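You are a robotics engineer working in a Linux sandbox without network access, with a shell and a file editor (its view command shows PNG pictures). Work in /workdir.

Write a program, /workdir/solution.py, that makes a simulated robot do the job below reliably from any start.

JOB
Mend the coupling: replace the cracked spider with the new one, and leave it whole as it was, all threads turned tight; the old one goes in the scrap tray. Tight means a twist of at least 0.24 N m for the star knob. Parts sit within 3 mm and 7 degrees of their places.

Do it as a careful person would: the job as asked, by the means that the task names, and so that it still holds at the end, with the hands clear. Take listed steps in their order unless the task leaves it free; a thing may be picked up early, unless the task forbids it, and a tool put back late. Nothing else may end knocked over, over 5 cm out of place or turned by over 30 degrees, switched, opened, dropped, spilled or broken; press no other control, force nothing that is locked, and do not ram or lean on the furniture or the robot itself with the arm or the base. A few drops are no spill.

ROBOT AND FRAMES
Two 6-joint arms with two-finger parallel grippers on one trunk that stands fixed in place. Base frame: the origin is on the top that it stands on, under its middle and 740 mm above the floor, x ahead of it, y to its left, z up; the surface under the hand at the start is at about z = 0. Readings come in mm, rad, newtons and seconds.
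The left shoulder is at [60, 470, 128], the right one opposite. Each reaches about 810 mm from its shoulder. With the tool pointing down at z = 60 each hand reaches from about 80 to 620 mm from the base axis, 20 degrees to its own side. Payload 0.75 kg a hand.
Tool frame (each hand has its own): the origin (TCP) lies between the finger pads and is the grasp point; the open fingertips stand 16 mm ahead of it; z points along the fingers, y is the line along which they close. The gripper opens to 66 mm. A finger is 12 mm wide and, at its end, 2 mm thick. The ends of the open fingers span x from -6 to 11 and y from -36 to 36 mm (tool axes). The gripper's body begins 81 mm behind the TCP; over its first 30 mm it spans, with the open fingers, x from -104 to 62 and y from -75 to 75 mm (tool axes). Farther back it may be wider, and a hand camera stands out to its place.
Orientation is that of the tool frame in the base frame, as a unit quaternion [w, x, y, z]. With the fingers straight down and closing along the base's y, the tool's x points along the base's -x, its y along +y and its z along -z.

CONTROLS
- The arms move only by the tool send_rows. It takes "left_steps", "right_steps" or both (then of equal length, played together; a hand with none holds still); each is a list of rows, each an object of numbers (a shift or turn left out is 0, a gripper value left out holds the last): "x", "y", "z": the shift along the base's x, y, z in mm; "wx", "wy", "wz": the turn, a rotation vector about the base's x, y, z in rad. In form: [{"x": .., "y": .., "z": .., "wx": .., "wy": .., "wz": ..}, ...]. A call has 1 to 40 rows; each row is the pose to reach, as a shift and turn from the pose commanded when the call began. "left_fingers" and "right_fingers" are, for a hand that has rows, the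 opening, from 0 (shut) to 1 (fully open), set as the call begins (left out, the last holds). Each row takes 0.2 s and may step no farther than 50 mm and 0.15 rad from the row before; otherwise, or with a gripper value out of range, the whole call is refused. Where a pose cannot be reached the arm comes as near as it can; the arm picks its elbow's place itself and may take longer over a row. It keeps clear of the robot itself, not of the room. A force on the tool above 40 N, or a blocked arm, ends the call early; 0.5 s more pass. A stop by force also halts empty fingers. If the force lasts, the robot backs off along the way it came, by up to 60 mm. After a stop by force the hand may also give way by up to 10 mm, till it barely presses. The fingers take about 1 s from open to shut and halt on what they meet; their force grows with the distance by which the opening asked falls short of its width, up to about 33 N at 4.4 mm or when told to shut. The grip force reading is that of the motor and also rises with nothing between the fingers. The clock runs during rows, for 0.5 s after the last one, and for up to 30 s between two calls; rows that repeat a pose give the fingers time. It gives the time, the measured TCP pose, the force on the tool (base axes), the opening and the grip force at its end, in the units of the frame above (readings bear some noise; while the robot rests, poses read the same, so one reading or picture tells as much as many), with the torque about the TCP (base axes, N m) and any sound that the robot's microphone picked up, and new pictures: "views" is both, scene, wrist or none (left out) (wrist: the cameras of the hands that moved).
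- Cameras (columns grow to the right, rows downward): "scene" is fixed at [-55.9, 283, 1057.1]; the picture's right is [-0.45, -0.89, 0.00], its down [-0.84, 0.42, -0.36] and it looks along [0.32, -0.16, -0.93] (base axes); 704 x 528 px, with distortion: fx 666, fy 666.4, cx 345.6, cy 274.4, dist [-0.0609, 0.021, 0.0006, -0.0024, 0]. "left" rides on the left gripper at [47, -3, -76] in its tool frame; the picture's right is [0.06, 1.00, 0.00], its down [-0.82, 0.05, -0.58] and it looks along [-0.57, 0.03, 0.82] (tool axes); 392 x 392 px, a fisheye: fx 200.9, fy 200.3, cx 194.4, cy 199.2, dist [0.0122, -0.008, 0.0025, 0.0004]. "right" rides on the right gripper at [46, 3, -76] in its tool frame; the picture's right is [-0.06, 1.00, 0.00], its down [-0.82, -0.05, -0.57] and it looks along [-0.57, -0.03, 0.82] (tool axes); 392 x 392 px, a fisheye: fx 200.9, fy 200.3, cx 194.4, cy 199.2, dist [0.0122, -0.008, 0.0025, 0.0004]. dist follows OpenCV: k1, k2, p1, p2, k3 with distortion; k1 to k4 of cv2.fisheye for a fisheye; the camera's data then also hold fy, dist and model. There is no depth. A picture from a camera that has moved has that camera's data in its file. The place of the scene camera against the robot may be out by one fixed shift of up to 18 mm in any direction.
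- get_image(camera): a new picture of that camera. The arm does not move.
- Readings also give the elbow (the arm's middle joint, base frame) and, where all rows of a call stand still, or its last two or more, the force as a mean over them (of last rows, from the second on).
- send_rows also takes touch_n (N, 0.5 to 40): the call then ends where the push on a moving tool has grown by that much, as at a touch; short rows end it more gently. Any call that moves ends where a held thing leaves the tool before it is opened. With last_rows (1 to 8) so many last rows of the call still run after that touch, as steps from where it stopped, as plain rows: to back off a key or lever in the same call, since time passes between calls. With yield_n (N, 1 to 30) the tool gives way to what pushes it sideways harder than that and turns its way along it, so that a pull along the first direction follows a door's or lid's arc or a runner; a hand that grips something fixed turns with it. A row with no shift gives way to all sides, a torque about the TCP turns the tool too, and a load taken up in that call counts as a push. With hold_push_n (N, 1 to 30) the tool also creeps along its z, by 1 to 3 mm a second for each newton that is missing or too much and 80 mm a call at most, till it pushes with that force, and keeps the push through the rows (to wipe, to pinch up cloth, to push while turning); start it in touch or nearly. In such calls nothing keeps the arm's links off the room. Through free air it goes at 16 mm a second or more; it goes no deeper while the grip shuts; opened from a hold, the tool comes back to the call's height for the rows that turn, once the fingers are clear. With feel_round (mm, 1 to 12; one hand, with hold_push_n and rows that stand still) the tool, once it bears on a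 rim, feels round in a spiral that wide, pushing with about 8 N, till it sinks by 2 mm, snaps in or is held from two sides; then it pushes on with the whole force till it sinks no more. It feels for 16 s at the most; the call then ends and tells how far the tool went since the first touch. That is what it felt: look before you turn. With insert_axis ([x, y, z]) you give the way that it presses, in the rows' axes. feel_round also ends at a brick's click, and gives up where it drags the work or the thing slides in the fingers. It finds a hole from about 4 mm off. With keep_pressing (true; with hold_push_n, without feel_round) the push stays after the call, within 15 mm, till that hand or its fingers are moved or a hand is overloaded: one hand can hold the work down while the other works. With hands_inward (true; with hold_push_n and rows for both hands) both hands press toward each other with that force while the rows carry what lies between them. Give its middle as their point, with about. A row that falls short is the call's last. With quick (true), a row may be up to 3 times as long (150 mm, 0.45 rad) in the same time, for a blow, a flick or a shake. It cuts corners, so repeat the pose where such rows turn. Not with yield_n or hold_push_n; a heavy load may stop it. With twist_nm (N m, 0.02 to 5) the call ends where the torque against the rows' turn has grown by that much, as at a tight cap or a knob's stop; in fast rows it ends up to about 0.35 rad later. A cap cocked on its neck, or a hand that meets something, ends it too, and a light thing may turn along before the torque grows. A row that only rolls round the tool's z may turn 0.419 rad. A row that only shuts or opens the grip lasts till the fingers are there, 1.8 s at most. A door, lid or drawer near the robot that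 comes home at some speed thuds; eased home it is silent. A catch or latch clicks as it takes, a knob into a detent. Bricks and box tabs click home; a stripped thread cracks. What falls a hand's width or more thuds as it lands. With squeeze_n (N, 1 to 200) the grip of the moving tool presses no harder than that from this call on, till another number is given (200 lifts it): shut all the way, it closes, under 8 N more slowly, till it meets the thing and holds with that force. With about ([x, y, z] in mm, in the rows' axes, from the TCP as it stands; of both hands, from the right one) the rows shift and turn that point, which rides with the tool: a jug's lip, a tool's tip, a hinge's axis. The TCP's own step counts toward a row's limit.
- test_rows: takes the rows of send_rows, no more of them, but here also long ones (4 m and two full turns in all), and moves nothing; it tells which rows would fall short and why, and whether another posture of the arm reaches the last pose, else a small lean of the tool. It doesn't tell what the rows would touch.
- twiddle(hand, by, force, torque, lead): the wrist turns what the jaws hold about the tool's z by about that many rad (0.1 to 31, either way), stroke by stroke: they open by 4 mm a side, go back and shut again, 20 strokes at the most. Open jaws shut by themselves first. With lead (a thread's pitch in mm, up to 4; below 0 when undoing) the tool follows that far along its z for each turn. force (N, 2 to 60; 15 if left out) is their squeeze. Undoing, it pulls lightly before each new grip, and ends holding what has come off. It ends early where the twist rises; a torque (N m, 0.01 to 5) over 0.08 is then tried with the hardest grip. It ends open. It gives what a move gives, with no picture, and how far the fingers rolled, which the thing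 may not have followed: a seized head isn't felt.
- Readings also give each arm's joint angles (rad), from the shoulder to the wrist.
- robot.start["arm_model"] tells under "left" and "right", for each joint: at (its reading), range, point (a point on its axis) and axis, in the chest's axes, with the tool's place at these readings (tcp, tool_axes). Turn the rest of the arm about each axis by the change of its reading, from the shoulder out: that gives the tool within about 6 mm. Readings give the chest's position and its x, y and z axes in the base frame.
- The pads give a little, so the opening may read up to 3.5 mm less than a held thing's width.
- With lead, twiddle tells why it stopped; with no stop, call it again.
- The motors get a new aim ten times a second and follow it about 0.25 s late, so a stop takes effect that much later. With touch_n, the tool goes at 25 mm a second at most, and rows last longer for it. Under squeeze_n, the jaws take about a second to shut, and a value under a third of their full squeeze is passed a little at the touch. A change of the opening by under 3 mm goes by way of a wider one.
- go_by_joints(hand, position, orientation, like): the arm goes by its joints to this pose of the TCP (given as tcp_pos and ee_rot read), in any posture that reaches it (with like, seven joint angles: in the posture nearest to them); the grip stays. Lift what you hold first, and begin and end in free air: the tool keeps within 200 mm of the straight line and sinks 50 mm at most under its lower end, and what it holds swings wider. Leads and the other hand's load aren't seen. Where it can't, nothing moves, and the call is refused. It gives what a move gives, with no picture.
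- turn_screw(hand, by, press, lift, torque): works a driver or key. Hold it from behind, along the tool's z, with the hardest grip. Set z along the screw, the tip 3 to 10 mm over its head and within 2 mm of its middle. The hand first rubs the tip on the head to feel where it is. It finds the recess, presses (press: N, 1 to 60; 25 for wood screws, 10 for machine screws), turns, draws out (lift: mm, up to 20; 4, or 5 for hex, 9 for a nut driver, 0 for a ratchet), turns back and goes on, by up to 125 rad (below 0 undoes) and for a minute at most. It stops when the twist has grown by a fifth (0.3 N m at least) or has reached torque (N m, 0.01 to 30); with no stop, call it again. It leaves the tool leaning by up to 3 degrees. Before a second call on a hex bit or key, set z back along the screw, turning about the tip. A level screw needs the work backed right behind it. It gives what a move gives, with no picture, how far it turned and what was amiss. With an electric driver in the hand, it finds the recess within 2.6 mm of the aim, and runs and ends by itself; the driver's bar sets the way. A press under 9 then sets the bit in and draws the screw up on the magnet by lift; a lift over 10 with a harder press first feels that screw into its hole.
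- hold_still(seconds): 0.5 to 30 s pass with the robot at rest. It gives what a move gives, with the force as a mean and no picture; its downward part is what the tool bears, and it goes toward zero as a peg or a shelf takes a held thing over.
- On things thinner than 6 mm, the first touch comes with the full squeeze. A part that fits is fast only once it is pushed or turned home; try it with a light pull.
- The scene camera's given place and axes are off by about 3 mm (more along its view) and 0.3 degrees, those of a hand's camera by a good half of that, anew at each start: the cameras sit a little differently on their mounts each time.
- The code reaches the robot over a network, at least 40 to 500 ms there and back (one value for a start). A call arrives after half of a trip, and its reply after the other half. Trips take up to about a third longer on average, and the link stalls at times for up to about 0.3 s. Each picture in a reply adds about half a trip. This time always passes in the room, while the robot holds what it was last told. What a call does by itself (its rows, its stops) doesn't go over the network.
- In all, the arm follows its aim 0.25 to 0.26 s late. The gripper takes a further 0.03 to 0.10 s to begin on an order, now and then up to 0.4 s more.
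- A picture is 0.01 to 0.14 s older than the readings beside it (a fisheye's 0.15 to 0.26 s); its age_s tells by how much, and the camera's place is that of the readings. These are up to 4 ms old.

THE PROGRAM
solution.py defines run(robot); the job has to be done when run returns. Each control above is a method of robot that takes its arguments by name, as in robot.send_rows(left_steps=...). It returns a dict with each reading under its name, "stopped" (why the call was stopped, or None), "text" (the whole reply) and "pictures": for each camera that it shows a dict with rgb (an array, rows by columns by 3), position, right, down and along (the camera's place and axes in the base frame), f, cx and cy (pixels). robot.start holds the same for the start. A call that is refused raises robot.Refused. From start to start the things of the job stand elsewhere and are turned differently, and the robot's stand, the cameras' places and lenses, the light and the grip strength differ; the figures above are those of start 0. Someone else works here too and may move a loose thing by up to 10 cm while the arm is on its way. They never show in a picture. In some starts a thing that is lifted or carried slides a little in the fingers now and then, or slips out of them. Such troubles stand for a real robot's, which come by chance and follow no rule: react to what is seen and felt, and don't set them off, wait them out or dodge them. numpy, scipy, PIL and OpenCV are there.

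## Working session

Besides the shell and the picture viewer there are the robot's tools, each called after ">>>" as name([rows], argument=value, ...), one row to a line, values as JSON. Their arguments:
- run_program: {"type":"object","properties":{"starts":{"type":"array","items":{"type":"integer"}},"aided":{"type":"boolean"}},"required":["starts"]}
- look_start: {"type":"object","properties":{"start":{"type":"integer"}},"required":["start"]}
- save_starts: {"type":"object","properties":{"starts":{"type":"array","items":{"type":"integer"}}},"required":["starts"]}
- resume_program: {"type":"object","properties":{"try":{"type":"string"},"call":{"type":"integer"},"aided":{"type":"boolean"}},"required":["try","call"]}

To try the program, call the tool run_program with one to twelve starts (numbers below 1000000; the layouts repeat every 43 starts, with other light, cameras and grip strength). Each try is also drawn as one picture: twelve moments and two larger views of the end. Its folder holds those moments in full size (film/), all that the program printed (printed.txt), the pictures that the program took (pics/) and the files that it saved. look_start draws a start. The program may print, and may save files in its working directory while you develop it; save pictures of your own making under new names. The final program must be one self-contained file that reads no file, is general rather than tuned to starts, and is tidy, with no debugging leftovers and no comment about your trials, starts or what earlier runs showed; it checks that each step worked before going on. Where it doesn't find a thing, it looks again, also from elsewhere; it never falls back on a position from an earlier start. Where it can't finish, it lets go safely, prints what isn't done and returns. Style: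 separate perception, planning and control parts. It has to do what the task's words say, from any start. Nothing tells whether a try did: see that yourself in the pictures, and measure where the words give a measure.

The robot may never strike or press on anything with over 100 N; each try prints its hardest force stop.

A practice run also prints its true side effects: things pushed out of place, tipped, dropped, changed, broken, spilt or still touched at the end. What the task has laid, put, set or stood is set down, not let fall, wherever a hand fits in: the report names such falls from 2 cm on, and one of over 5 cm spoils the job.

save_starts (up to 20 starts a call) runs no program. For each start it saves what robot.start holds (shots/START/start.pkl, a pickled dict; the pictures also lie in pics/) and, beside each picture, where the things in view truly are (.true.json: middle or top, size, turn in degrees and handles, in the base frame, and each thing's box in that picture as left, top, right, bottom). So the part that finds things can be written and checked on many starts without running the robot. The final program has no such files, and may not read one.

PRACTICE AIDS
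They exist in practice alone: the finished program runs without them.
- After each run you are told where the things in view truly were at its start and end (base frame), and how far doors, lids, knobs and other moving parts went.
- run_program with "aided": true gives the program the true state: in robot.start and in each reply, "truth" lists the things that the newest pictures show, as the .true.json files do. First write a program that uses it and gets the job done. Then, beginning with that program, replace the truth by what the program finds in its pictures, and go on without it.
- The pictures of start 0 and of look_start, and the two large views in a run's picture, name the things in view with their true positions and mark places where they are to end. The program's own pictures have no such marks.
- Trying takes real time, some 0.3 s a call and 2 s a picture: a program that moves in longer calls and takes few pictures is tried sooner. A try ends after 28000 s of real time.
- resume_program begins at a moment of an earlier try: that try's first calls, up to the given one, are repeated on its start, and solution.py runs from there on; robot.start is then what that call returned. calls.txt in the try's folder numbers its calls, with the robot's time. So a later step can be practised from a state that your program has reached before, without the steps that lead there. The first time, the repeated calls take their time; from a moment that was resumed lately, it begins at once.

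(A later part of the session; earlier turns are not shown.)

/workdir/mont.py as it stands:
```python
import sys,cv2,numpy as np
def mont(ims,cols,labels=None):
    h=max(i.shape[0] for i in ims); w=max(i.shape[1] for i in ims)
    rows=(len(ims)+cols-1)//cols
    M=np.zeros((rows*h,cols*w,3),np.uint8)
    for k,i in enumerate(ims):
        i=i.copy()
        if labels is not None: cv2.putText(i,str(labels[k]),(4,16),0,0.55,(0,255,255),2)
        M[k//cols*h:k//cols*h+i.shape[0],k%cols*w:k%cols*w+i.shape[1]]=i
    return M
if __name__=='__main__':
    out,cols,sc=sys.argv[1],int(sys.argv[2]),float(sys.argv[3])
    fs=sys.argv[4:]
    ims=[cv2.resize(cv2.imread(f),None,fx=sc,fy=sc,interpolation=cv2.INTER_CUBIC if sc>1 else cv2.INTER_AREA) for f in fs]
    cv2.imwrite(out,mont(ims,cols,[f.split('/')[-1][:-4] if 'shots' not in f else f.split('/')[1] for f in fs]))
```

View /workdir/v/a.png

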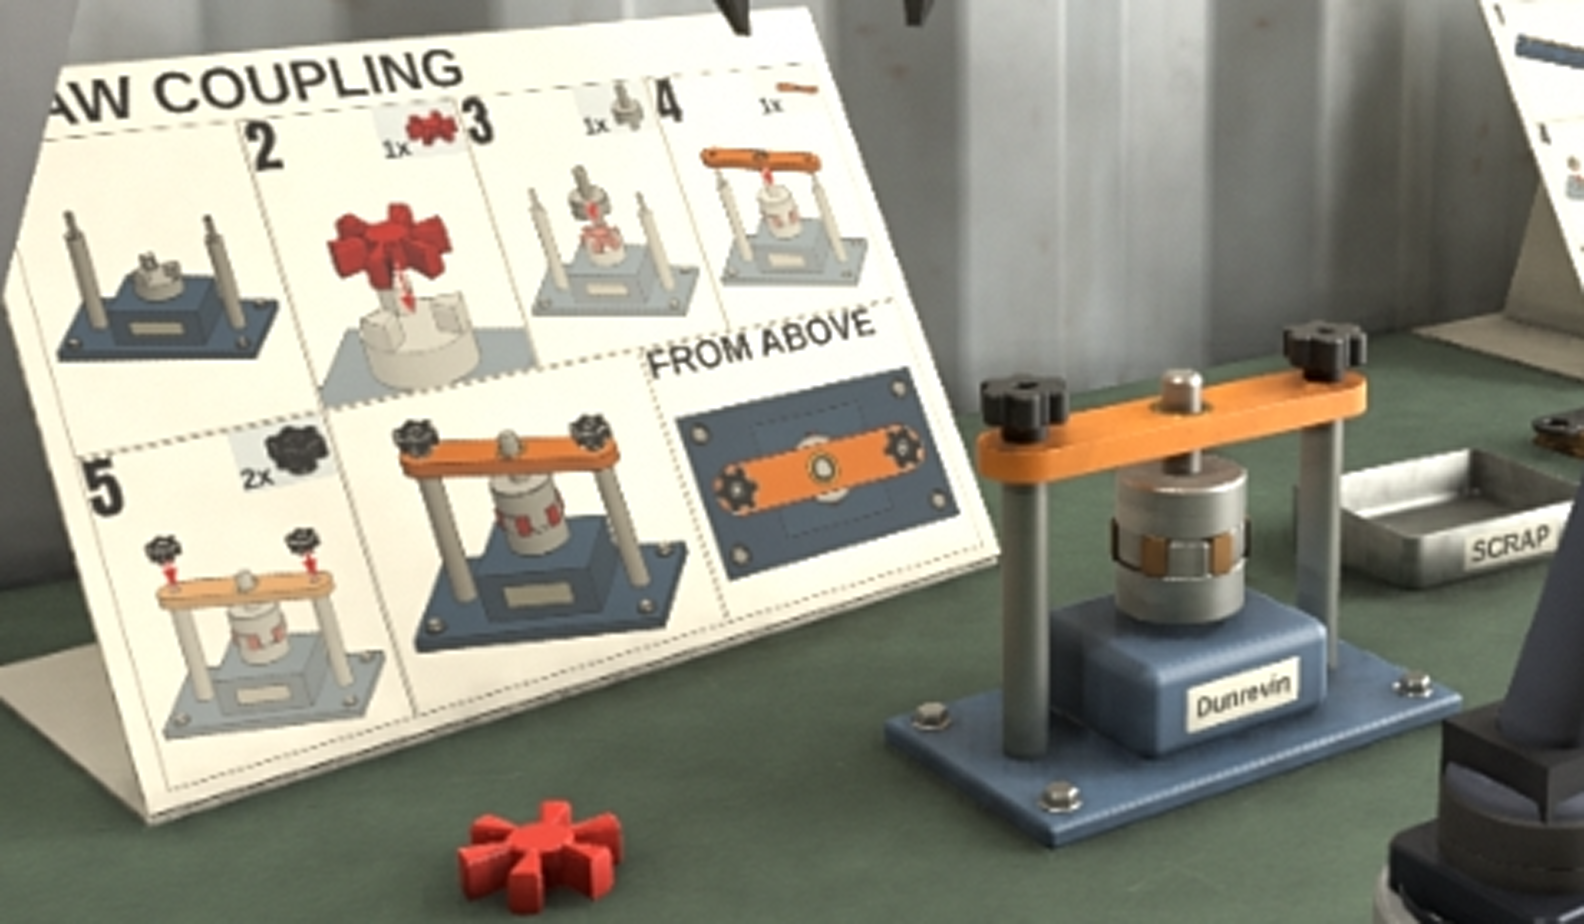

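View /workdir/v/b.png

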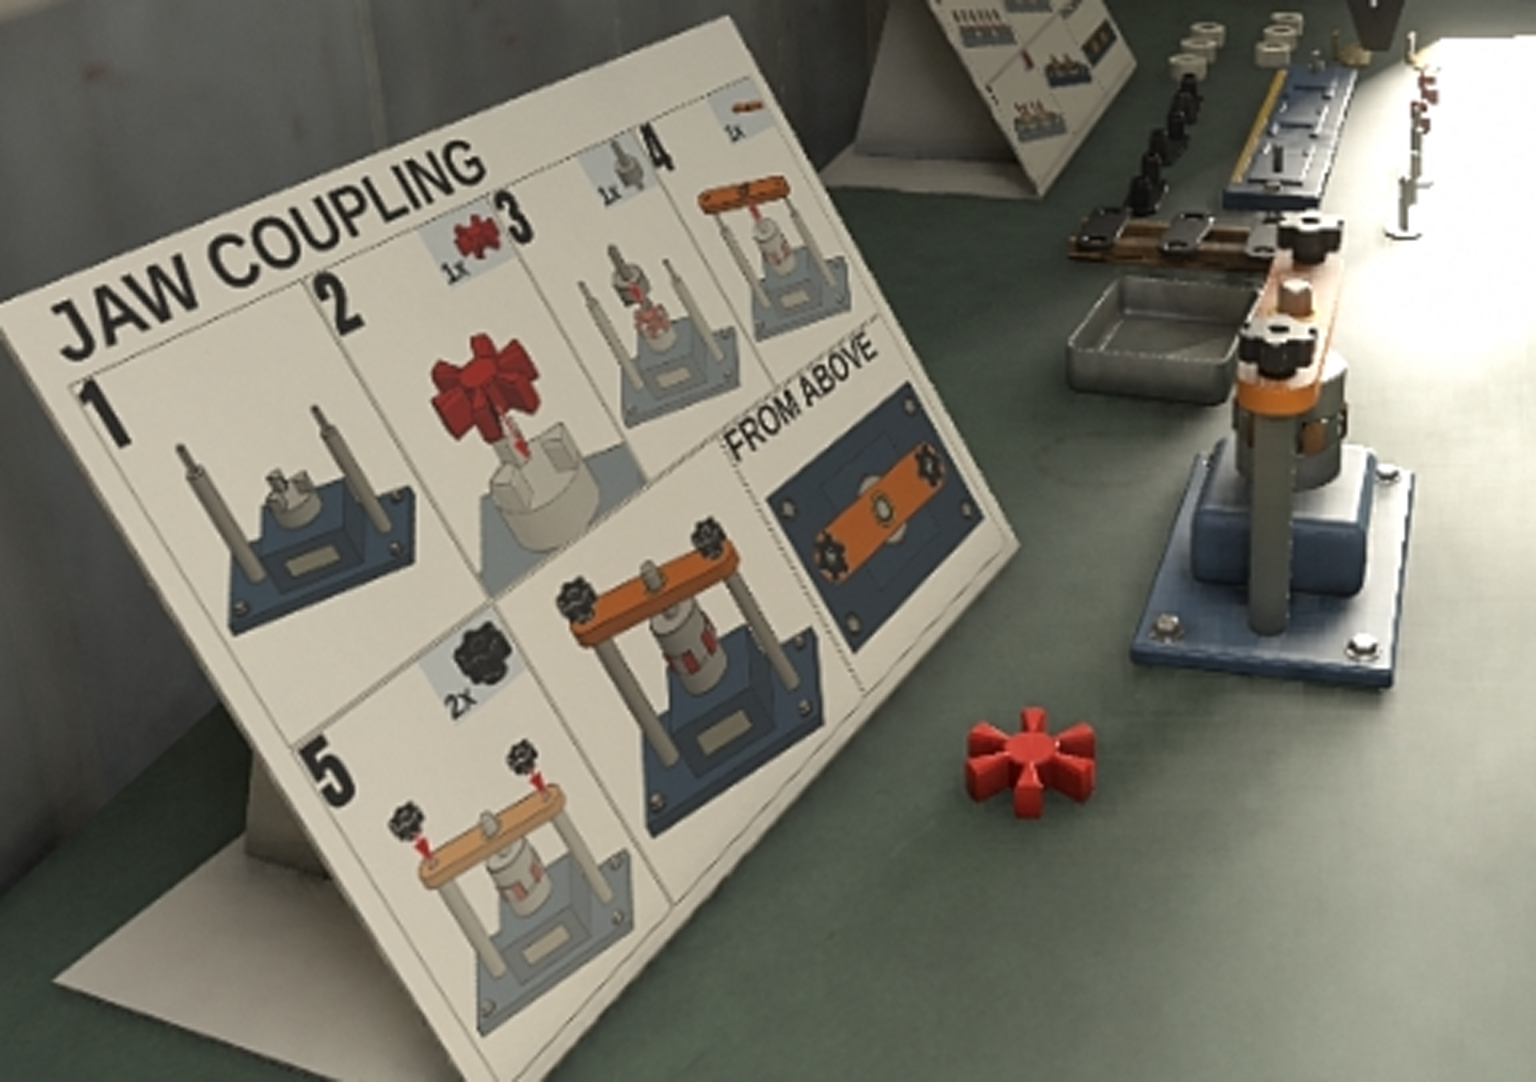

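```bash
cd /workdir; cat > solution.py <<'E'
import numpy as np, pickle, os, sys, time
from scipy.spatial.transform import Rotation as Rot
LOG=[]
def quatR(q): return Rot.from_quat([q[1],q[2],q[3],q[0]]).as_matrix()
DOWN=np.diag([-1.,1,-1])
def Rz(a): return Rot.from_euler('z',a).as_matrix()
def run(robot):
    print(os.getcwd(), os.listdir('.'), os.path.exists('/workdir/mont.py'), os.cpu_count(), [a for a in dir(robot) if not a.startswith('_')])
    st={'r':robot.start}
    def call(side,dp,dw,n=None,hold=0,**k):
        n=n or max(1,int(np.ceil(max(np.linalg.norm(dp)/25,np.linalg.norm(dw)/0.1))))
        rows=[dict(zip(['x','y','z','wx','wy','wz'],map(float,np.r_[dp,dw]*min(1,(i+1)/n)))) for i in range(n+hold)]
        t=time.time()
        r=robot.send_rows(**{side+'_steps':rows},**k)
        st['r']=r; LOG.append((side,np.array(dp),np.array(dw),r))
        print(side,np.round(dp,1),np.round(dw,3),'->',r[side+'_tcp_pos'],r[side+'_ee_rot'],r[side+'_wrist_force'],r['stopped'],r['clock'],round(time.time()-t,2))
        return r
    def go(side,p,R,**k):
        r=st['r']
        dp=np.array(p)-r[side+'_tcp_pos']; dw=Rot.from_matrix(R@quatR(r[side+'_ee_rot']).T).as_rotvec()
        return call(side,dp,dw,**k)
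    go('right',[280,-350,300],DOWN)
    r=go('left',[245,50,210],DOWN,views='both')
    print(r['text']); print(r.keys())
    go('left',[245,50,210],DOWN)
    go('left',[245,50,210],DOWN)
    go('left',[245,50,210],DOWN,views='wrist')
    for ax in range(3):
        for s in [1]*6+[-1]*10+[1]*4:
            d=np.zeros(3); d[ax]=s*1.5
            call('left',d,np.zeros(3))
    for yaw,p in [(0,[245,125,185]),(-45,[245,125,185]),(-90,[245,125,185]),(-90,[245,50,185]),(-135,[245,50,185]),(-45,[245,50,185]),(0,[245,50,185]),(45,[245,50,185]),(90,[245,50,185]),(0,[245,50,185]),(0,[180,50,185]),(0,[150,50,120]),(0,[150,50,60]),(0,[150,50,200]),(0,[340,231,200]),(0,[340,231,60])]:
        go('left',p,Rz(np.radians(yaw))@DOWN,views='wrist')
    pickle.dump(LOG,open('log.pkl','wb'))
E
```

```text
(no output)
```

>>> run_program(starts=[0], aided=true)

```text
start 0: the program ran to its end; ended at 90 s after 81 calls; force stops 0; side effects: none; picture: runs/005_start0/film.png
truly, at the start (base frame, mm): new spider middle [340.0, 231.0, 8.0], turned 11.0 degrees; upper hub middle [245.0, 50.0, 114.0], turned -90.0 degrees; bearing bridge middle [245.0, 50.0, 131.0], turned -90.0 degrees; star knob middle [245.0, 125.0, 148.0], turned -90.0 degrees; star knob middle [245.0, -25.0, 148.0], turned -90.0 degrees; cracked spider middle [245.0, 50.0, 83.0], turned -90.0 degrees; scrap tray top [345.0, -200.0, 4.0], turned -94.0 degrees; scrap tray middle [345.0, -200.0, 15.0], turned -94.0 degrees; leaflet middle [525.0, 298.0, 133.0], turned -93.0 degrees; inner plate middle [305.0, -400.0, 16.0], turned -89.0 degrees; inner plate middle [365.0, -400.0, 16.0], turned -92.0 degrees; plate rest middle [365.0, -400.0, 7.0], turned -90.0 degrees
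truly, at the end (base frame, mm): new spider middle [340.0, 231.0, 8.0], turned 11.0 degrees; upper hub middle [245.0, 50.0, 114.0], turned -90.0 degrees; bearing bridge middle [245.0, 50.0, 131.0], turned -90.0 degrees; star knob middle [245.0, 125.0, 148.0], turned -90.0 degrees; star knob middle [245.0, -25.0, 148.0], turned -90.0 degrees; cracked spider middle [245.0, 50.0, 83.0], turned -90.0 degrees; scrap tray top [345.0, -200.0, 4.0], turned -94.0 degrees; leaflet middle [525.0, 298.0, 133.0], turned -93.0 degrees; inner plate middle [305.0, -400.0, 16.0], turned -89.0 degrees; inner plate middle [365.0, -400.0, 16.0], turned -92.0 degrees; plate rest middle [365.0, -400.0, 7.0], turned -90.0 degrees; inner plate middle [425.0, -400.0, 16.0], turned -89.0 degrees; scrap tray middle [345.0, -200.0, 15.0], turned -94.0 degrees; pin link middle [210.0, -505.0, 23.0], turned -93.0 degrees; bush link middle [415.0, -520.0, 14.0], turned -88.0 degrees; pin link middle [210.0, -635.0, 23.0], turned -86.0 degrees
001, 1.0, 0.0] [4.2, -8.7, 1.3] None 53.3 0.82
left [0.  0.  1.5] [0. 0. 0.] -> [244.2, 49.0, 200.9] [-0.004, -0.001, 1.0, 0.0] [2.7, -5.9, -0.4] None 54.1 0.75
left [0.  0.  1.5] [0. 0. 0.] -> [243.9, 50.4, 201.1] [-0.006, -0.001, 1.0, 0.002] [-1.6, 1.6, -5.8] None 54.9 0.75
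left [0.  0.  1.5] [0. 0. 0.] -> [243.4, 51.0, 201.4] [-0.007, -0.001, 1.0, 0.004] [-0.8, 1.5, -5.8] None 55.7 0.86
left [  1.6  74.  -16.4] [-0.008 -0.014 -0.002] -> [244.3, 123.2, 192.0] [0.0, -0.002, 1.0, -0.004] [5.1, -9.9, 2.1] None 57.1 3.25
left [ 0.7  1.8 -7. ] [ 0.008 -0.003 -0.789] -> [245.0, 124.7, 188.0] [-0.003, 0.383, 0.924, -0.009] [1.7, -3.4, 2.7] None 59.4 3.04
left [ 0.   0.3 -3. ] [ 0.009 -0.017 -0.785] -> [246.8, 126.8, 187.4] [-0.002, 0.707, 0.708, -0.007] [-1.1, 2.6, -0.9] None 61.6 3.83
left [ -1.8 -76.8  -2.4] [ 0.007 -0.013 -0.001] -> [243.3, 51.3, 181.6] [-0.004, 0.709, 0.705, -0.002] [-5.0, 9.9, -4.8] None 63.1 2.95
left [ 1.7 -1.3  3.4] [-0.006 -0.007 -0.78 ] -> [244.6, 49.1, 185.0] [-0.002, 0.923, 0.386, -0.003] [-4.8, 10.6, -4.3] None 65.3 4.07
left [0.4 0.9 0. ] [ 0.004 -0.007  1.564] -> [247.2, 50.5, 185.3] [0.0, 0.388, 0.922, 0.012] [-4.8, 11.0, -4.5] None 69.2 4.46
left [-2.2 -0.5 -0.3] [-0.025  0.     0.797] -> [245.8, 48.9, 182.8] [0.005, 0.0, 1.0, 0.01] [4.8, -7.9, 3.9] None 71.5 3.55
left [-0.8  1.1  2.2] [-0.023  0.002  0.785] -> [244.2, 48.8, 182.3] [0.007, -0.383, 0.924, 0.007] [3.1, -8.6, 2.4] None 73.7 3.04
left [0.8 1.2 2.7] [-0.02   0.     0.785] -> [245.8, 50.0, 181.4] [-0.013, 0.708, -0.706, 0.001] [6.6, -14.0, 2.4] None 76.0 4.04
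left [-0.8  0.   3.6] [ 0.002  0.029 -1.574] -> [242.5, 52.2, 190.6] [-0.017, -0.005, 1.0, 0.005] [-2.6, 6.1, -4.3] None 79.8 5.35
left [-62.5  -2.2  -5.6] [-0.01  -0.034 -0.01 ] -> [182.9, 45.6, 182.5] [-0.005, 0.004, 1.0, 0.007] [4.8, -13.8, 3.2] None 81.1 2.18
left [-32.9   4.4 -62.5] [-0.014 -0.01   0.008] -> [149.8, 52.6, 122.2] [0.004, 0.001, 1.0, 0.002] [1.7, -12.2, 0.2] None 82.3 2.57
left [  0.2  -2.6 -62.2] [-0.004  0.008  0.002] -> [149.0, 51.2, 70.1] [0.004, 0.0, 1.0, -0.015] [0.3, -1.2, 3.1] None 83.6 2.12
left [  1.   -1.2 129.9] [0.03  0.008 0.   ] -> [148.8, 49.9, 184.0] [-0.003, 0.0, 1.0, 0.016] [-0.8, 0.2, -5.0] None 85.4 2.72
left [191.2 181.1  16. ] [-0.032 -0.006  0.   ] -> [339.4, 230.3, 206.3] [-0.008, -0.001, 1.0, -0.009] [-2.0, 1.2, -3.3] None 88.3 4.04
left [   0.6    0.7 -146.3] [ 0.018 -0.016 -0.002] -> [340.1, 232.3, 69.8] [0.007, -0.002, 1.0, -0.009] [1.8, -1.7, 4.3] None 90.1 3.31
```

```bash
cd /workdir; ls runs/005_start0 runs/005_start0/pics | head -70; head -c 9000 runs/005_start0/printed.txt; head -5 runs/005_start0/calls.txt
```

```text
runs/005_start0:
calls.txt
film
film.png
log.pkl
pics
printed.txt
solution.py

runs/005_start0/pics:
000_left.json
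000_left.png
000_right.json
000_right.png
000_scene.json
000_scene.png
002_left.json
002_left.png
002_scene.json
002_scene.png
005_left.json
005_left.png
075_left.json
075_left.png
076_left.json
076_left.png
077_left.json
077_left.png
079_left.json
079_left.png
080_left.json
080_left.png
081_left.json
081_left.png
083_left.json
083_left.png
084_left.json
084_left.png
085_left.json
085_left.png
087_left.json
087_left.png
088_left.json
088_left.png
090_left.json
090_left.png
091_left.json
091_left.png
092_left.json
092_left.png
093_left.json
093_left.png
095_left.json
095_left.png
/workdir/runs/005_start0 ['.link', 'solution.py', 'printed.txt', 'pics'] True 2 ['Refused', 'start']
right [   7.  -256.4   -7.1] [ 0.014 -0.006 -0.006] -> [281.5, -351.8, 303.6] [-0.002, 0.004, 1.0, 0.004] [5.6, 2.4, 3.9] None 2.8 2.62
left [ -52.2 -142.2  -97.9] [-0.01  -0.008  0.004] -> [245.2, 54.0, 208.5] [-0.001, 0.001, 1.0, 0.005] [-5.1, 11.1, -3.9] None 5.0 3.95
clock: 5.0
left_tcp_pos: [245.2, 54.0, 208.5]
left_ee_rot: [-0.001, 0.001, 1.0, 0.005]
left_wrist_force: [-5.1, 11.1, -3.9]
left_torque: [0.18, 0.2, 0.0]
left_width: 66.0
left_gripper_force: 0.1
left_joint angles: [1.154, 0.347, 0.0, 1.162, -0.003, 1.642, 1.15]
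left_elbow: [126.8, 325.5, 391.2]
right_tcp_pos: [281.2, -352.1, 303.2]
right_ee_rot: [-0.003, 0.004, 1.0, 0.004]
right_wrist_force: [4.0, 2.8, 1.6]
right_torque: [-0.01, -0.14, -0.06]
right_width: 66.0
right_gripper_force: 0.0
right_joint angles: [0.482, -0.328, 0.0, 1.658, 0.01, 1.813, 0.49]
right_elbow: [24.9, -492.0, 428.9]
left joints allow a turn about the tool's z of: [4.189, -1.745]
chest position: [0.0, -0.1, 128.1]
chest axes: [[1.0, 0.0, 0.0], [0.0, 1.0, 0.0], [0.0, 0.0, 1.0]]
dict_keys(['stopped', 'text', 'clock', 'left_tcp_pos', 'left_ee_rot', 'left_wrist_force', 'left_torque', 'left_width', 'left_gripper_force', 'left_joint angles', 'left_elbow', 'right_tcp_pos', 'right_ee_rot', 'right_wrist_force', 'right_torque', 'right_width', 'right_gripper_force', 'right_joint angles', 'right_elbow', "left joints allow a turn about the tool's z of", 'chest position', 'chest axes', 'truth', 'pictures'])
left [-0.2 -4.   1.5] [-0.01  -0.002  0.002] -> [245.2, 48.7, 209.8] [0.003, 0.0, 1.0, 0.001] [-4.4, 9.7, -4.4] None 5.9 0.87
left [-0.2  1.3  0.2] [-0.002  0.006  0.   ] -> [245.1, 48.5, 209.9] [0.003, 0.0, 1.0, 0.001] [-1.8, 3.7, -1.4] None 6.7 0.78
left [-0.1  1.5  0.1] [-0.002  0.006  0.   ] -> [243.7, 47.2, 209.9] [-0.002, 0.0, 1.0, -0.004] [1.8, -6.6, 4.1] None 7.5 1.77
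left [1.5 0.  0. ] [0. 0. 0.] -> [245.0, 48.0, 209.5] [-0.002, -0.001, 1.0, -0.004] [2.6, -5.5, 3.9] None 8.3 0.82
left [1.5 0.  0. ] [0. 0. 0.] -> [246.2, 48.8, 209.6] [-0.002, -0.001, 1.0, -0.004] [3.0, -6.3, 3.4] None 9.1 0.78
left [1.5 0.  0. ] [0. 0. 0.] -> [246.6, 49.0, 209.5] [-0.002, -0.001, 1.0, -0.004] [0.3, -3.2, 1.7] None 9.9 0.78
left [1.5 0.  0. ] [0. 0. 0.] -> [249.2, 50.2, 209.4] [-0.003, -0.001, 1.0, -0.004] [-0.5, -0.7, 2.7] None 10.7 0.8
left [1.5 0.  0. ] [0. 0. 0.] -> [249.3, 50.2, 209.4] [-0.003, 0.0, 1.0, -0.004] [-2.9, 2.3, 0.3] None 11.5 1.7
left [1.5 0.  0. ] [0. 0. 0.] -> [251.5, 50.9, 209.3] [-0.003, 0.0, 1.0, -0.004] [-4.2, 9.1, -4.1] None 12.3 0.78
left [-1.5  0.   0. ] [0. 0. 0.] -> [251.6, 50.9, 209.3] [-0.003, 0.0, 1.0, -0.004] [-1.9, 5.2, -3.0] None 13.1 0.8
left [-1.5  0.   0. ] [0. 0. 0.] -> [251.6, 50.9, 209.3] [-0.003, 0.0, 1.0, -0.004] [1.9, -4.7, 2.7] None 13.9 0.81
left [-1.5  0.   0. ] [0. 0. 0.] -> [250.6, 50.6, 209.3] [-0.003, -0.001, 1.0, -0.004] [2.2, -4.7, 2.8] None 14.7 0.86
left [-1.5  0.   0. ] [0. 0. 0.] -> [249.2, 50.4, 208.1] [-0.003, -0.001, 1.0, -0.002] [4.4, -8.0, 4.2] None 15.5 0.79
left [-1.5  0.   0. ] [0. 0. 0.] -> [248.4, 50.3, 208.2] [-0.003, -0.001, 1.0, -0.002] [3.4, -7.3, 4.6] None 16.3 0.95
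left [-1.5  0.   0. ] [0. 0. 0.] -> [245.8, 49.3, 207.4] [-0.003, -0.001, 1.0, -0.001] [4.7, -6.4, 3.6] None 17.1 1.56
left [-1.5  0.   0. ] [0. 0. 0.] -> [245.6, 48.8, 207.2] [-0.003, -0.001, 1.0, -0.002] [4.0, -8.5, 3.5] None 17.9 0.77
left [-1.5  0.   0. ] [0. 0. 0.] -> [244.7, 49.5, 205.5] [-0.004, -0.001, 1.0, 0.0] [4.9, -10.6, 4.0] None 18.7 0.83
left [-1.5  0.   0. ] [0. 0. 0.] -> [242.2, 49.1, 204.7] [-0.005, -0.001, 1.0, 0.002] [5.6, -12.3, 3.8] None 19.5 0.78
left [-1.5  0.   0. ] [0. 0. 0.] -> [241.0, 49.2, 203.7] [-0.005, -0.001, 1.0, 0.003] [5.7, -12.4, 4.1] None 20.3 0.77
left [1.5 0.  0. ] [0. 0. 0.] -> [240.7, 49.3, 203.2] [-0.005, -0.001, 1.0, 0.003] [4.9, -9.2, 2.5] None 21.1 0.77
left [1.5 0.  0. ] [0. 0. 0.] -> [240.7, 49.3, 203.3] [-0.005, -0.001, 1.0, 0.003] [2.7, -5.3, -0.6] None 21.9 0.84
left [1.5 0.  0. ] [0. 0. 0.] -> [240.7, 49.3, 203.5] [-0.005, 0.0, 1.0, 0.003] [-0.1, 0.4, -4.0] None 22.7 1.61
left [1.5 0.  0. ] [0. 0. 0.] -> [242.9, 50.1, 204.2] [-0.005, -0.001, 1.0, 0.003] [-2.1, 3.6, -4.7] None 23.5 0.74
left [0.  1.5 0. ] [0. 0. 0.] -> [243.1, 50.2, 204.4] [-0.005, -0.001, 1.0, 0.003] [2.9, -8.2, 0.9] None 24.3 0.87
left [0.  1.5 0. ] [0. 0. 0.] -> [243.8, 51.3, 203.8] [-0.006, -0.001, 1.0, 0.003] [5.7, -14.9, 4.5] None 25.3 0.97
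left [0.  1.5 0. ] [0. 0. 0.] -> [243.4, 52.7, 202.6] [-0.006, -0.001, 1.0, 0.003] [6.4, -13.9, 4.6] None 26.1 0.84
left [0.  1.5 0. ] [0. 0. 0.] -> [243.3, 54.4, 203.6] [-0.005, -0.001, 1.0, 0.003] [6.1, -13.8, 3.9] None 26.9 0.81
left [0.  1.5 0. ] [0. 0. 0.] -> [242.9, 56.0, 204.4] [-0.005, -0.001, 1.0, 0.002] [5.5, -13.5, 5.0] None 27.7 0.82
left [0.  1.5 0. ] [0. 0. 0.] -> [242.9, 56.9, 204.3] [-0.005, -0.001, 1.0, 0.003] [5.8, -13.6, 4.1] None 28.5 1.66
left [ 0.  -1.5  0. ] [0. 0. 0.] -> [242.9, 57.0, 204.4] [-0.005, -0.001, 1.0, 0.003] [1.8, -5.5, -0.3] None 29.3 0.81
left [ 0.  -1.5  0. ] [0. 0. 0.] -> [242.9, 56.9, 204.6] [-0.005, -0.001, 1.0, 0.003] [-1.1, 3.3, -3.8] None 30.1 0.85
left [ 0.  -1.5  0. ] [0. 0. 0.] -> [243.3, 56.3, 206.0] [-0.004, -0.001, 1.0, 0.001] [-2.4, 5.7, -4.6] None 30.9 0.75
left [ 0.  -1.5  0. ] [0. 0. 0.] -> [243.7, 55.1, 208.2] [-0.003, -0.001, 1.0, -0.003] [-3.4, 7.9, -5.2] None 31.7 0.76
left [ 0.  -1.5  0. ] [0. 0. 0.] -> [244.4, 53.5, 211.1] [-0.003, -0.001, 1.0, -0.005] [-5.5, 12.1, -4.9] None 32.5 0.83
left [ 0.  -1.5  0. ] [0. 0. 0.] -> [244.4, 52.4, 211.4] [-0.002, -0.001, 1.0, -0.005] [-4.9, 11.3, -5.1] None 33.3 0.79
left [ 0.  -1.5  0. ] [0. 0. 0.] -> [244.4, 51.2, 211.3] [-0.003, -0.001, 1.0, -0.005] [-4.5, 11.3, -5.2] None 34.1 1.63
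left [ 0.  -1.5  0. ] [0. 0. 0.] -> [244.9, 48.9, 210.4] [-0.003, -0.001, 1.0, -0.004] [-4.9, 11.8, -5.2] None 34.9 0.75
left [ 0.  -1.5  0. ] [0. 0. 0.] -> [244.7, 47.3, 210.1] [-0.003, -0.001, 1.0, -0.004] [-4.6, 12.3, -5.4] None 35.7 0.66
left [ 0.  -1.5  0. ] [0. 0. 0.] -> [244.9, 46.7, 209.9] [-0.003, -0.001, 1.0, -0.004] [-5.1, 12.7, -5.0] None 36.5 0.83
left [0.  1.5 0. ] [0. 0. 0.] -> [244.9, 46.6, 210.0] [-0.003, -0.001, 1.0, -0.005] [-2.1, 6.1, -2.4] None 37.3 0.83
left [0.  1.5 0. ] [0. 0. 0.] -> [244.9, 46.6, 210.0] [-0.003, -0.001, 1.0, -0.005] [0.8, -0.5, -0.7] None 38.1 0.82
left [0.  1.5 0. ] [0. 0. 0.] -> [244.7, 46.9, 209.4] [-0.003, -0.001, 1.0, -0.004] [4.6, -8.2, 4.0] None 38.9 0.82
left [0.  1.5 0. ] [0. 0. 0.] -> [244.5, 48.1, 207.0] [-0.004, -0.001, 1.0, -0.001] [4.6, -10.7, 4.1] None 39.7 1.74
left [0.  0.  1.5] [0. 0. 0.] -> [244.5, 48.2, 206.8] [-0.004, -0.001, 1.0, -0.001] [1.8, -5.1, 1.2] None 40.5 0.74
left [0.  0.  1.5] [0. 0. 0.] -> [244.3, 48.9, 206.9] [-0.005, -0.001, 1.0, 0.001] [1.8, -4.0, -1.7] None 41.3 0.77
left [0.  0.  1.5] [0. 0. 0.] -> [243.9, 49.8, 207.0] [-0.005, -0.001, 1.0, 0.002] [0.1, 0.2, -3.2] None 42.1 0.85
left [0.  0.  1.5] [0. 0. 0.] -> [243.6, 50.2, 208.6] [-0.006, -0.001, 1.0, 0.003] [-1.2, 3.4, -4.7] None 42.9 0.79
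left [0.  0.  1.5] [0. 0. 0.] -> [243.8, 49.7, 212.3] [-0.005, -0.001, 1.0, 0.001] [-2.9, 5.2, -5.7] None 43.7 0.85
left [0.  0.  1.5] [0. 0. 0.] -> [243.8, 49.7, 212.5] [-0.005, -0.001, 1.0, 0.001] [-0.4, 0.9, -3.8] None 44.5 0.77
left [ 0.   0.  -1.5] [0. 0. 0.] -> [243.8, 49.6, 212.7] [-0.005, -0.001, 1.0, 0.001] [-1.4, 3.6, -4.7] None 45.3 1.63
left [ 0.   0.  -1.5] [0. 0. 0.] -> [244.0, 49.3, 212.6] [-0.005, -0.001, 1.0, 0.001] [-0.2, 1.9, -0.7] None 46.1 0.72
left [ 0.   0.  -1.5] [0. 0. 0.] -> [244.3, 48.5, 212.7] [-0.004, -0.001, 1.0, -0.002] [1.7, -4.6, 2.9] None 46.9 0.75
left [ 0.   0.  -1.5] [0. 0. 0.] -> [244.5, 48.1, 212.6] [-0.004, -0.001, 1.0, -0.003] [1.6, -4.0, 2.7] None 47.7 0.85
left [ 0.   0.  -1.5] [0. 0. 0.] -> [244.6, 48.1, 210.1] [-0.004, -0.001, 1.0, -0.003] [3.1, -8.7, 5.0] None 48.5 0.89
left [ 0.   0.  -1.5] [0. 0. 0.] -> [244.1, 48.8, 207.6] [-0.005, -0.001, 1.0, -0.001] [4.6, -9.4, 4.3] None 49.3 0.89
left [ 0.   0.  -1.5] [0. 0. 0.] -> [244.3, 49.0, 206.0] [-0.005, -0.001, 1.0, -0.001] [4.5, -10.6, 4.0] None 50.1 0.88
left [ 0.   0.  -1.5] [0. 0. 0.] -> [244.6, 48.3, 205.3] [-0.004, -0.001, 1.0, -0.002] [5.2, -9.5, 5.3] None 50.9 1.57
left [ 0.   0.  -1.5] [0. 0. 0.] -> [244.3, 48.8, 202.1] [-0.004, -0.001, 1.0, 0.0] [4.6, -11.7, 4.7] None 51.7 0.87
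left [ 0.   0.  -1.5] [0. 0. 0.] -> [244.3, 48.8, 200.9] [-0.004, -0.001, 1.0, 0.0] [4.3, -10.8, 3.6] None 52.5 0.71
left [0.  0.  1.5] [0. 0. 0.] -> [244.2, 48.9, 200.8] [-0.004, -0.001, 1.0, 0.0] [4.2, -8.7, 1.3] None 53.3 0.82
left [0.  0.  1.5] [0. 0. 0.] -> [244.2, 49.0, 200.9] [-0.004, -0.001, 1.0, 0.0] [2.7, -5.9, -0.4] None 54.1 0.75
left [0.  0.  1.5] [0. 0. 0.] -> [243.9, 50.4, 201.1] [-0.006, -0.001, 1.0, 0.002] [-1.6, 1.6, -5.8] None 54.9 0.75
left [0.  0.  1.5] [0. 0. 0.] -> [243.4, 51.0, 201.4] [-0.007, -0.001, 1.0, 0.004] [-0.8, 1.5, -5.8] None 55.7 0.86
left [  1.6  74.  -16.4] [-0.008 1 2.8 s send_rows
2 5.0 s send_rows
3 5.9 s send_rows
4 6.7 s send_rows
5 7.5 s send_rows
```

```bash
cd /workdir; P=runs/005_start0/pics; python3 mont.py v/a.png 3 1.35 $P/005_left.png $P/075_left.png $P/077_left.png $P/079_left.png $P/083_left.png $P/088_left.png $P/090_left.png $P/091_left.png $P/095_left.png
```

```text
(no output)
```

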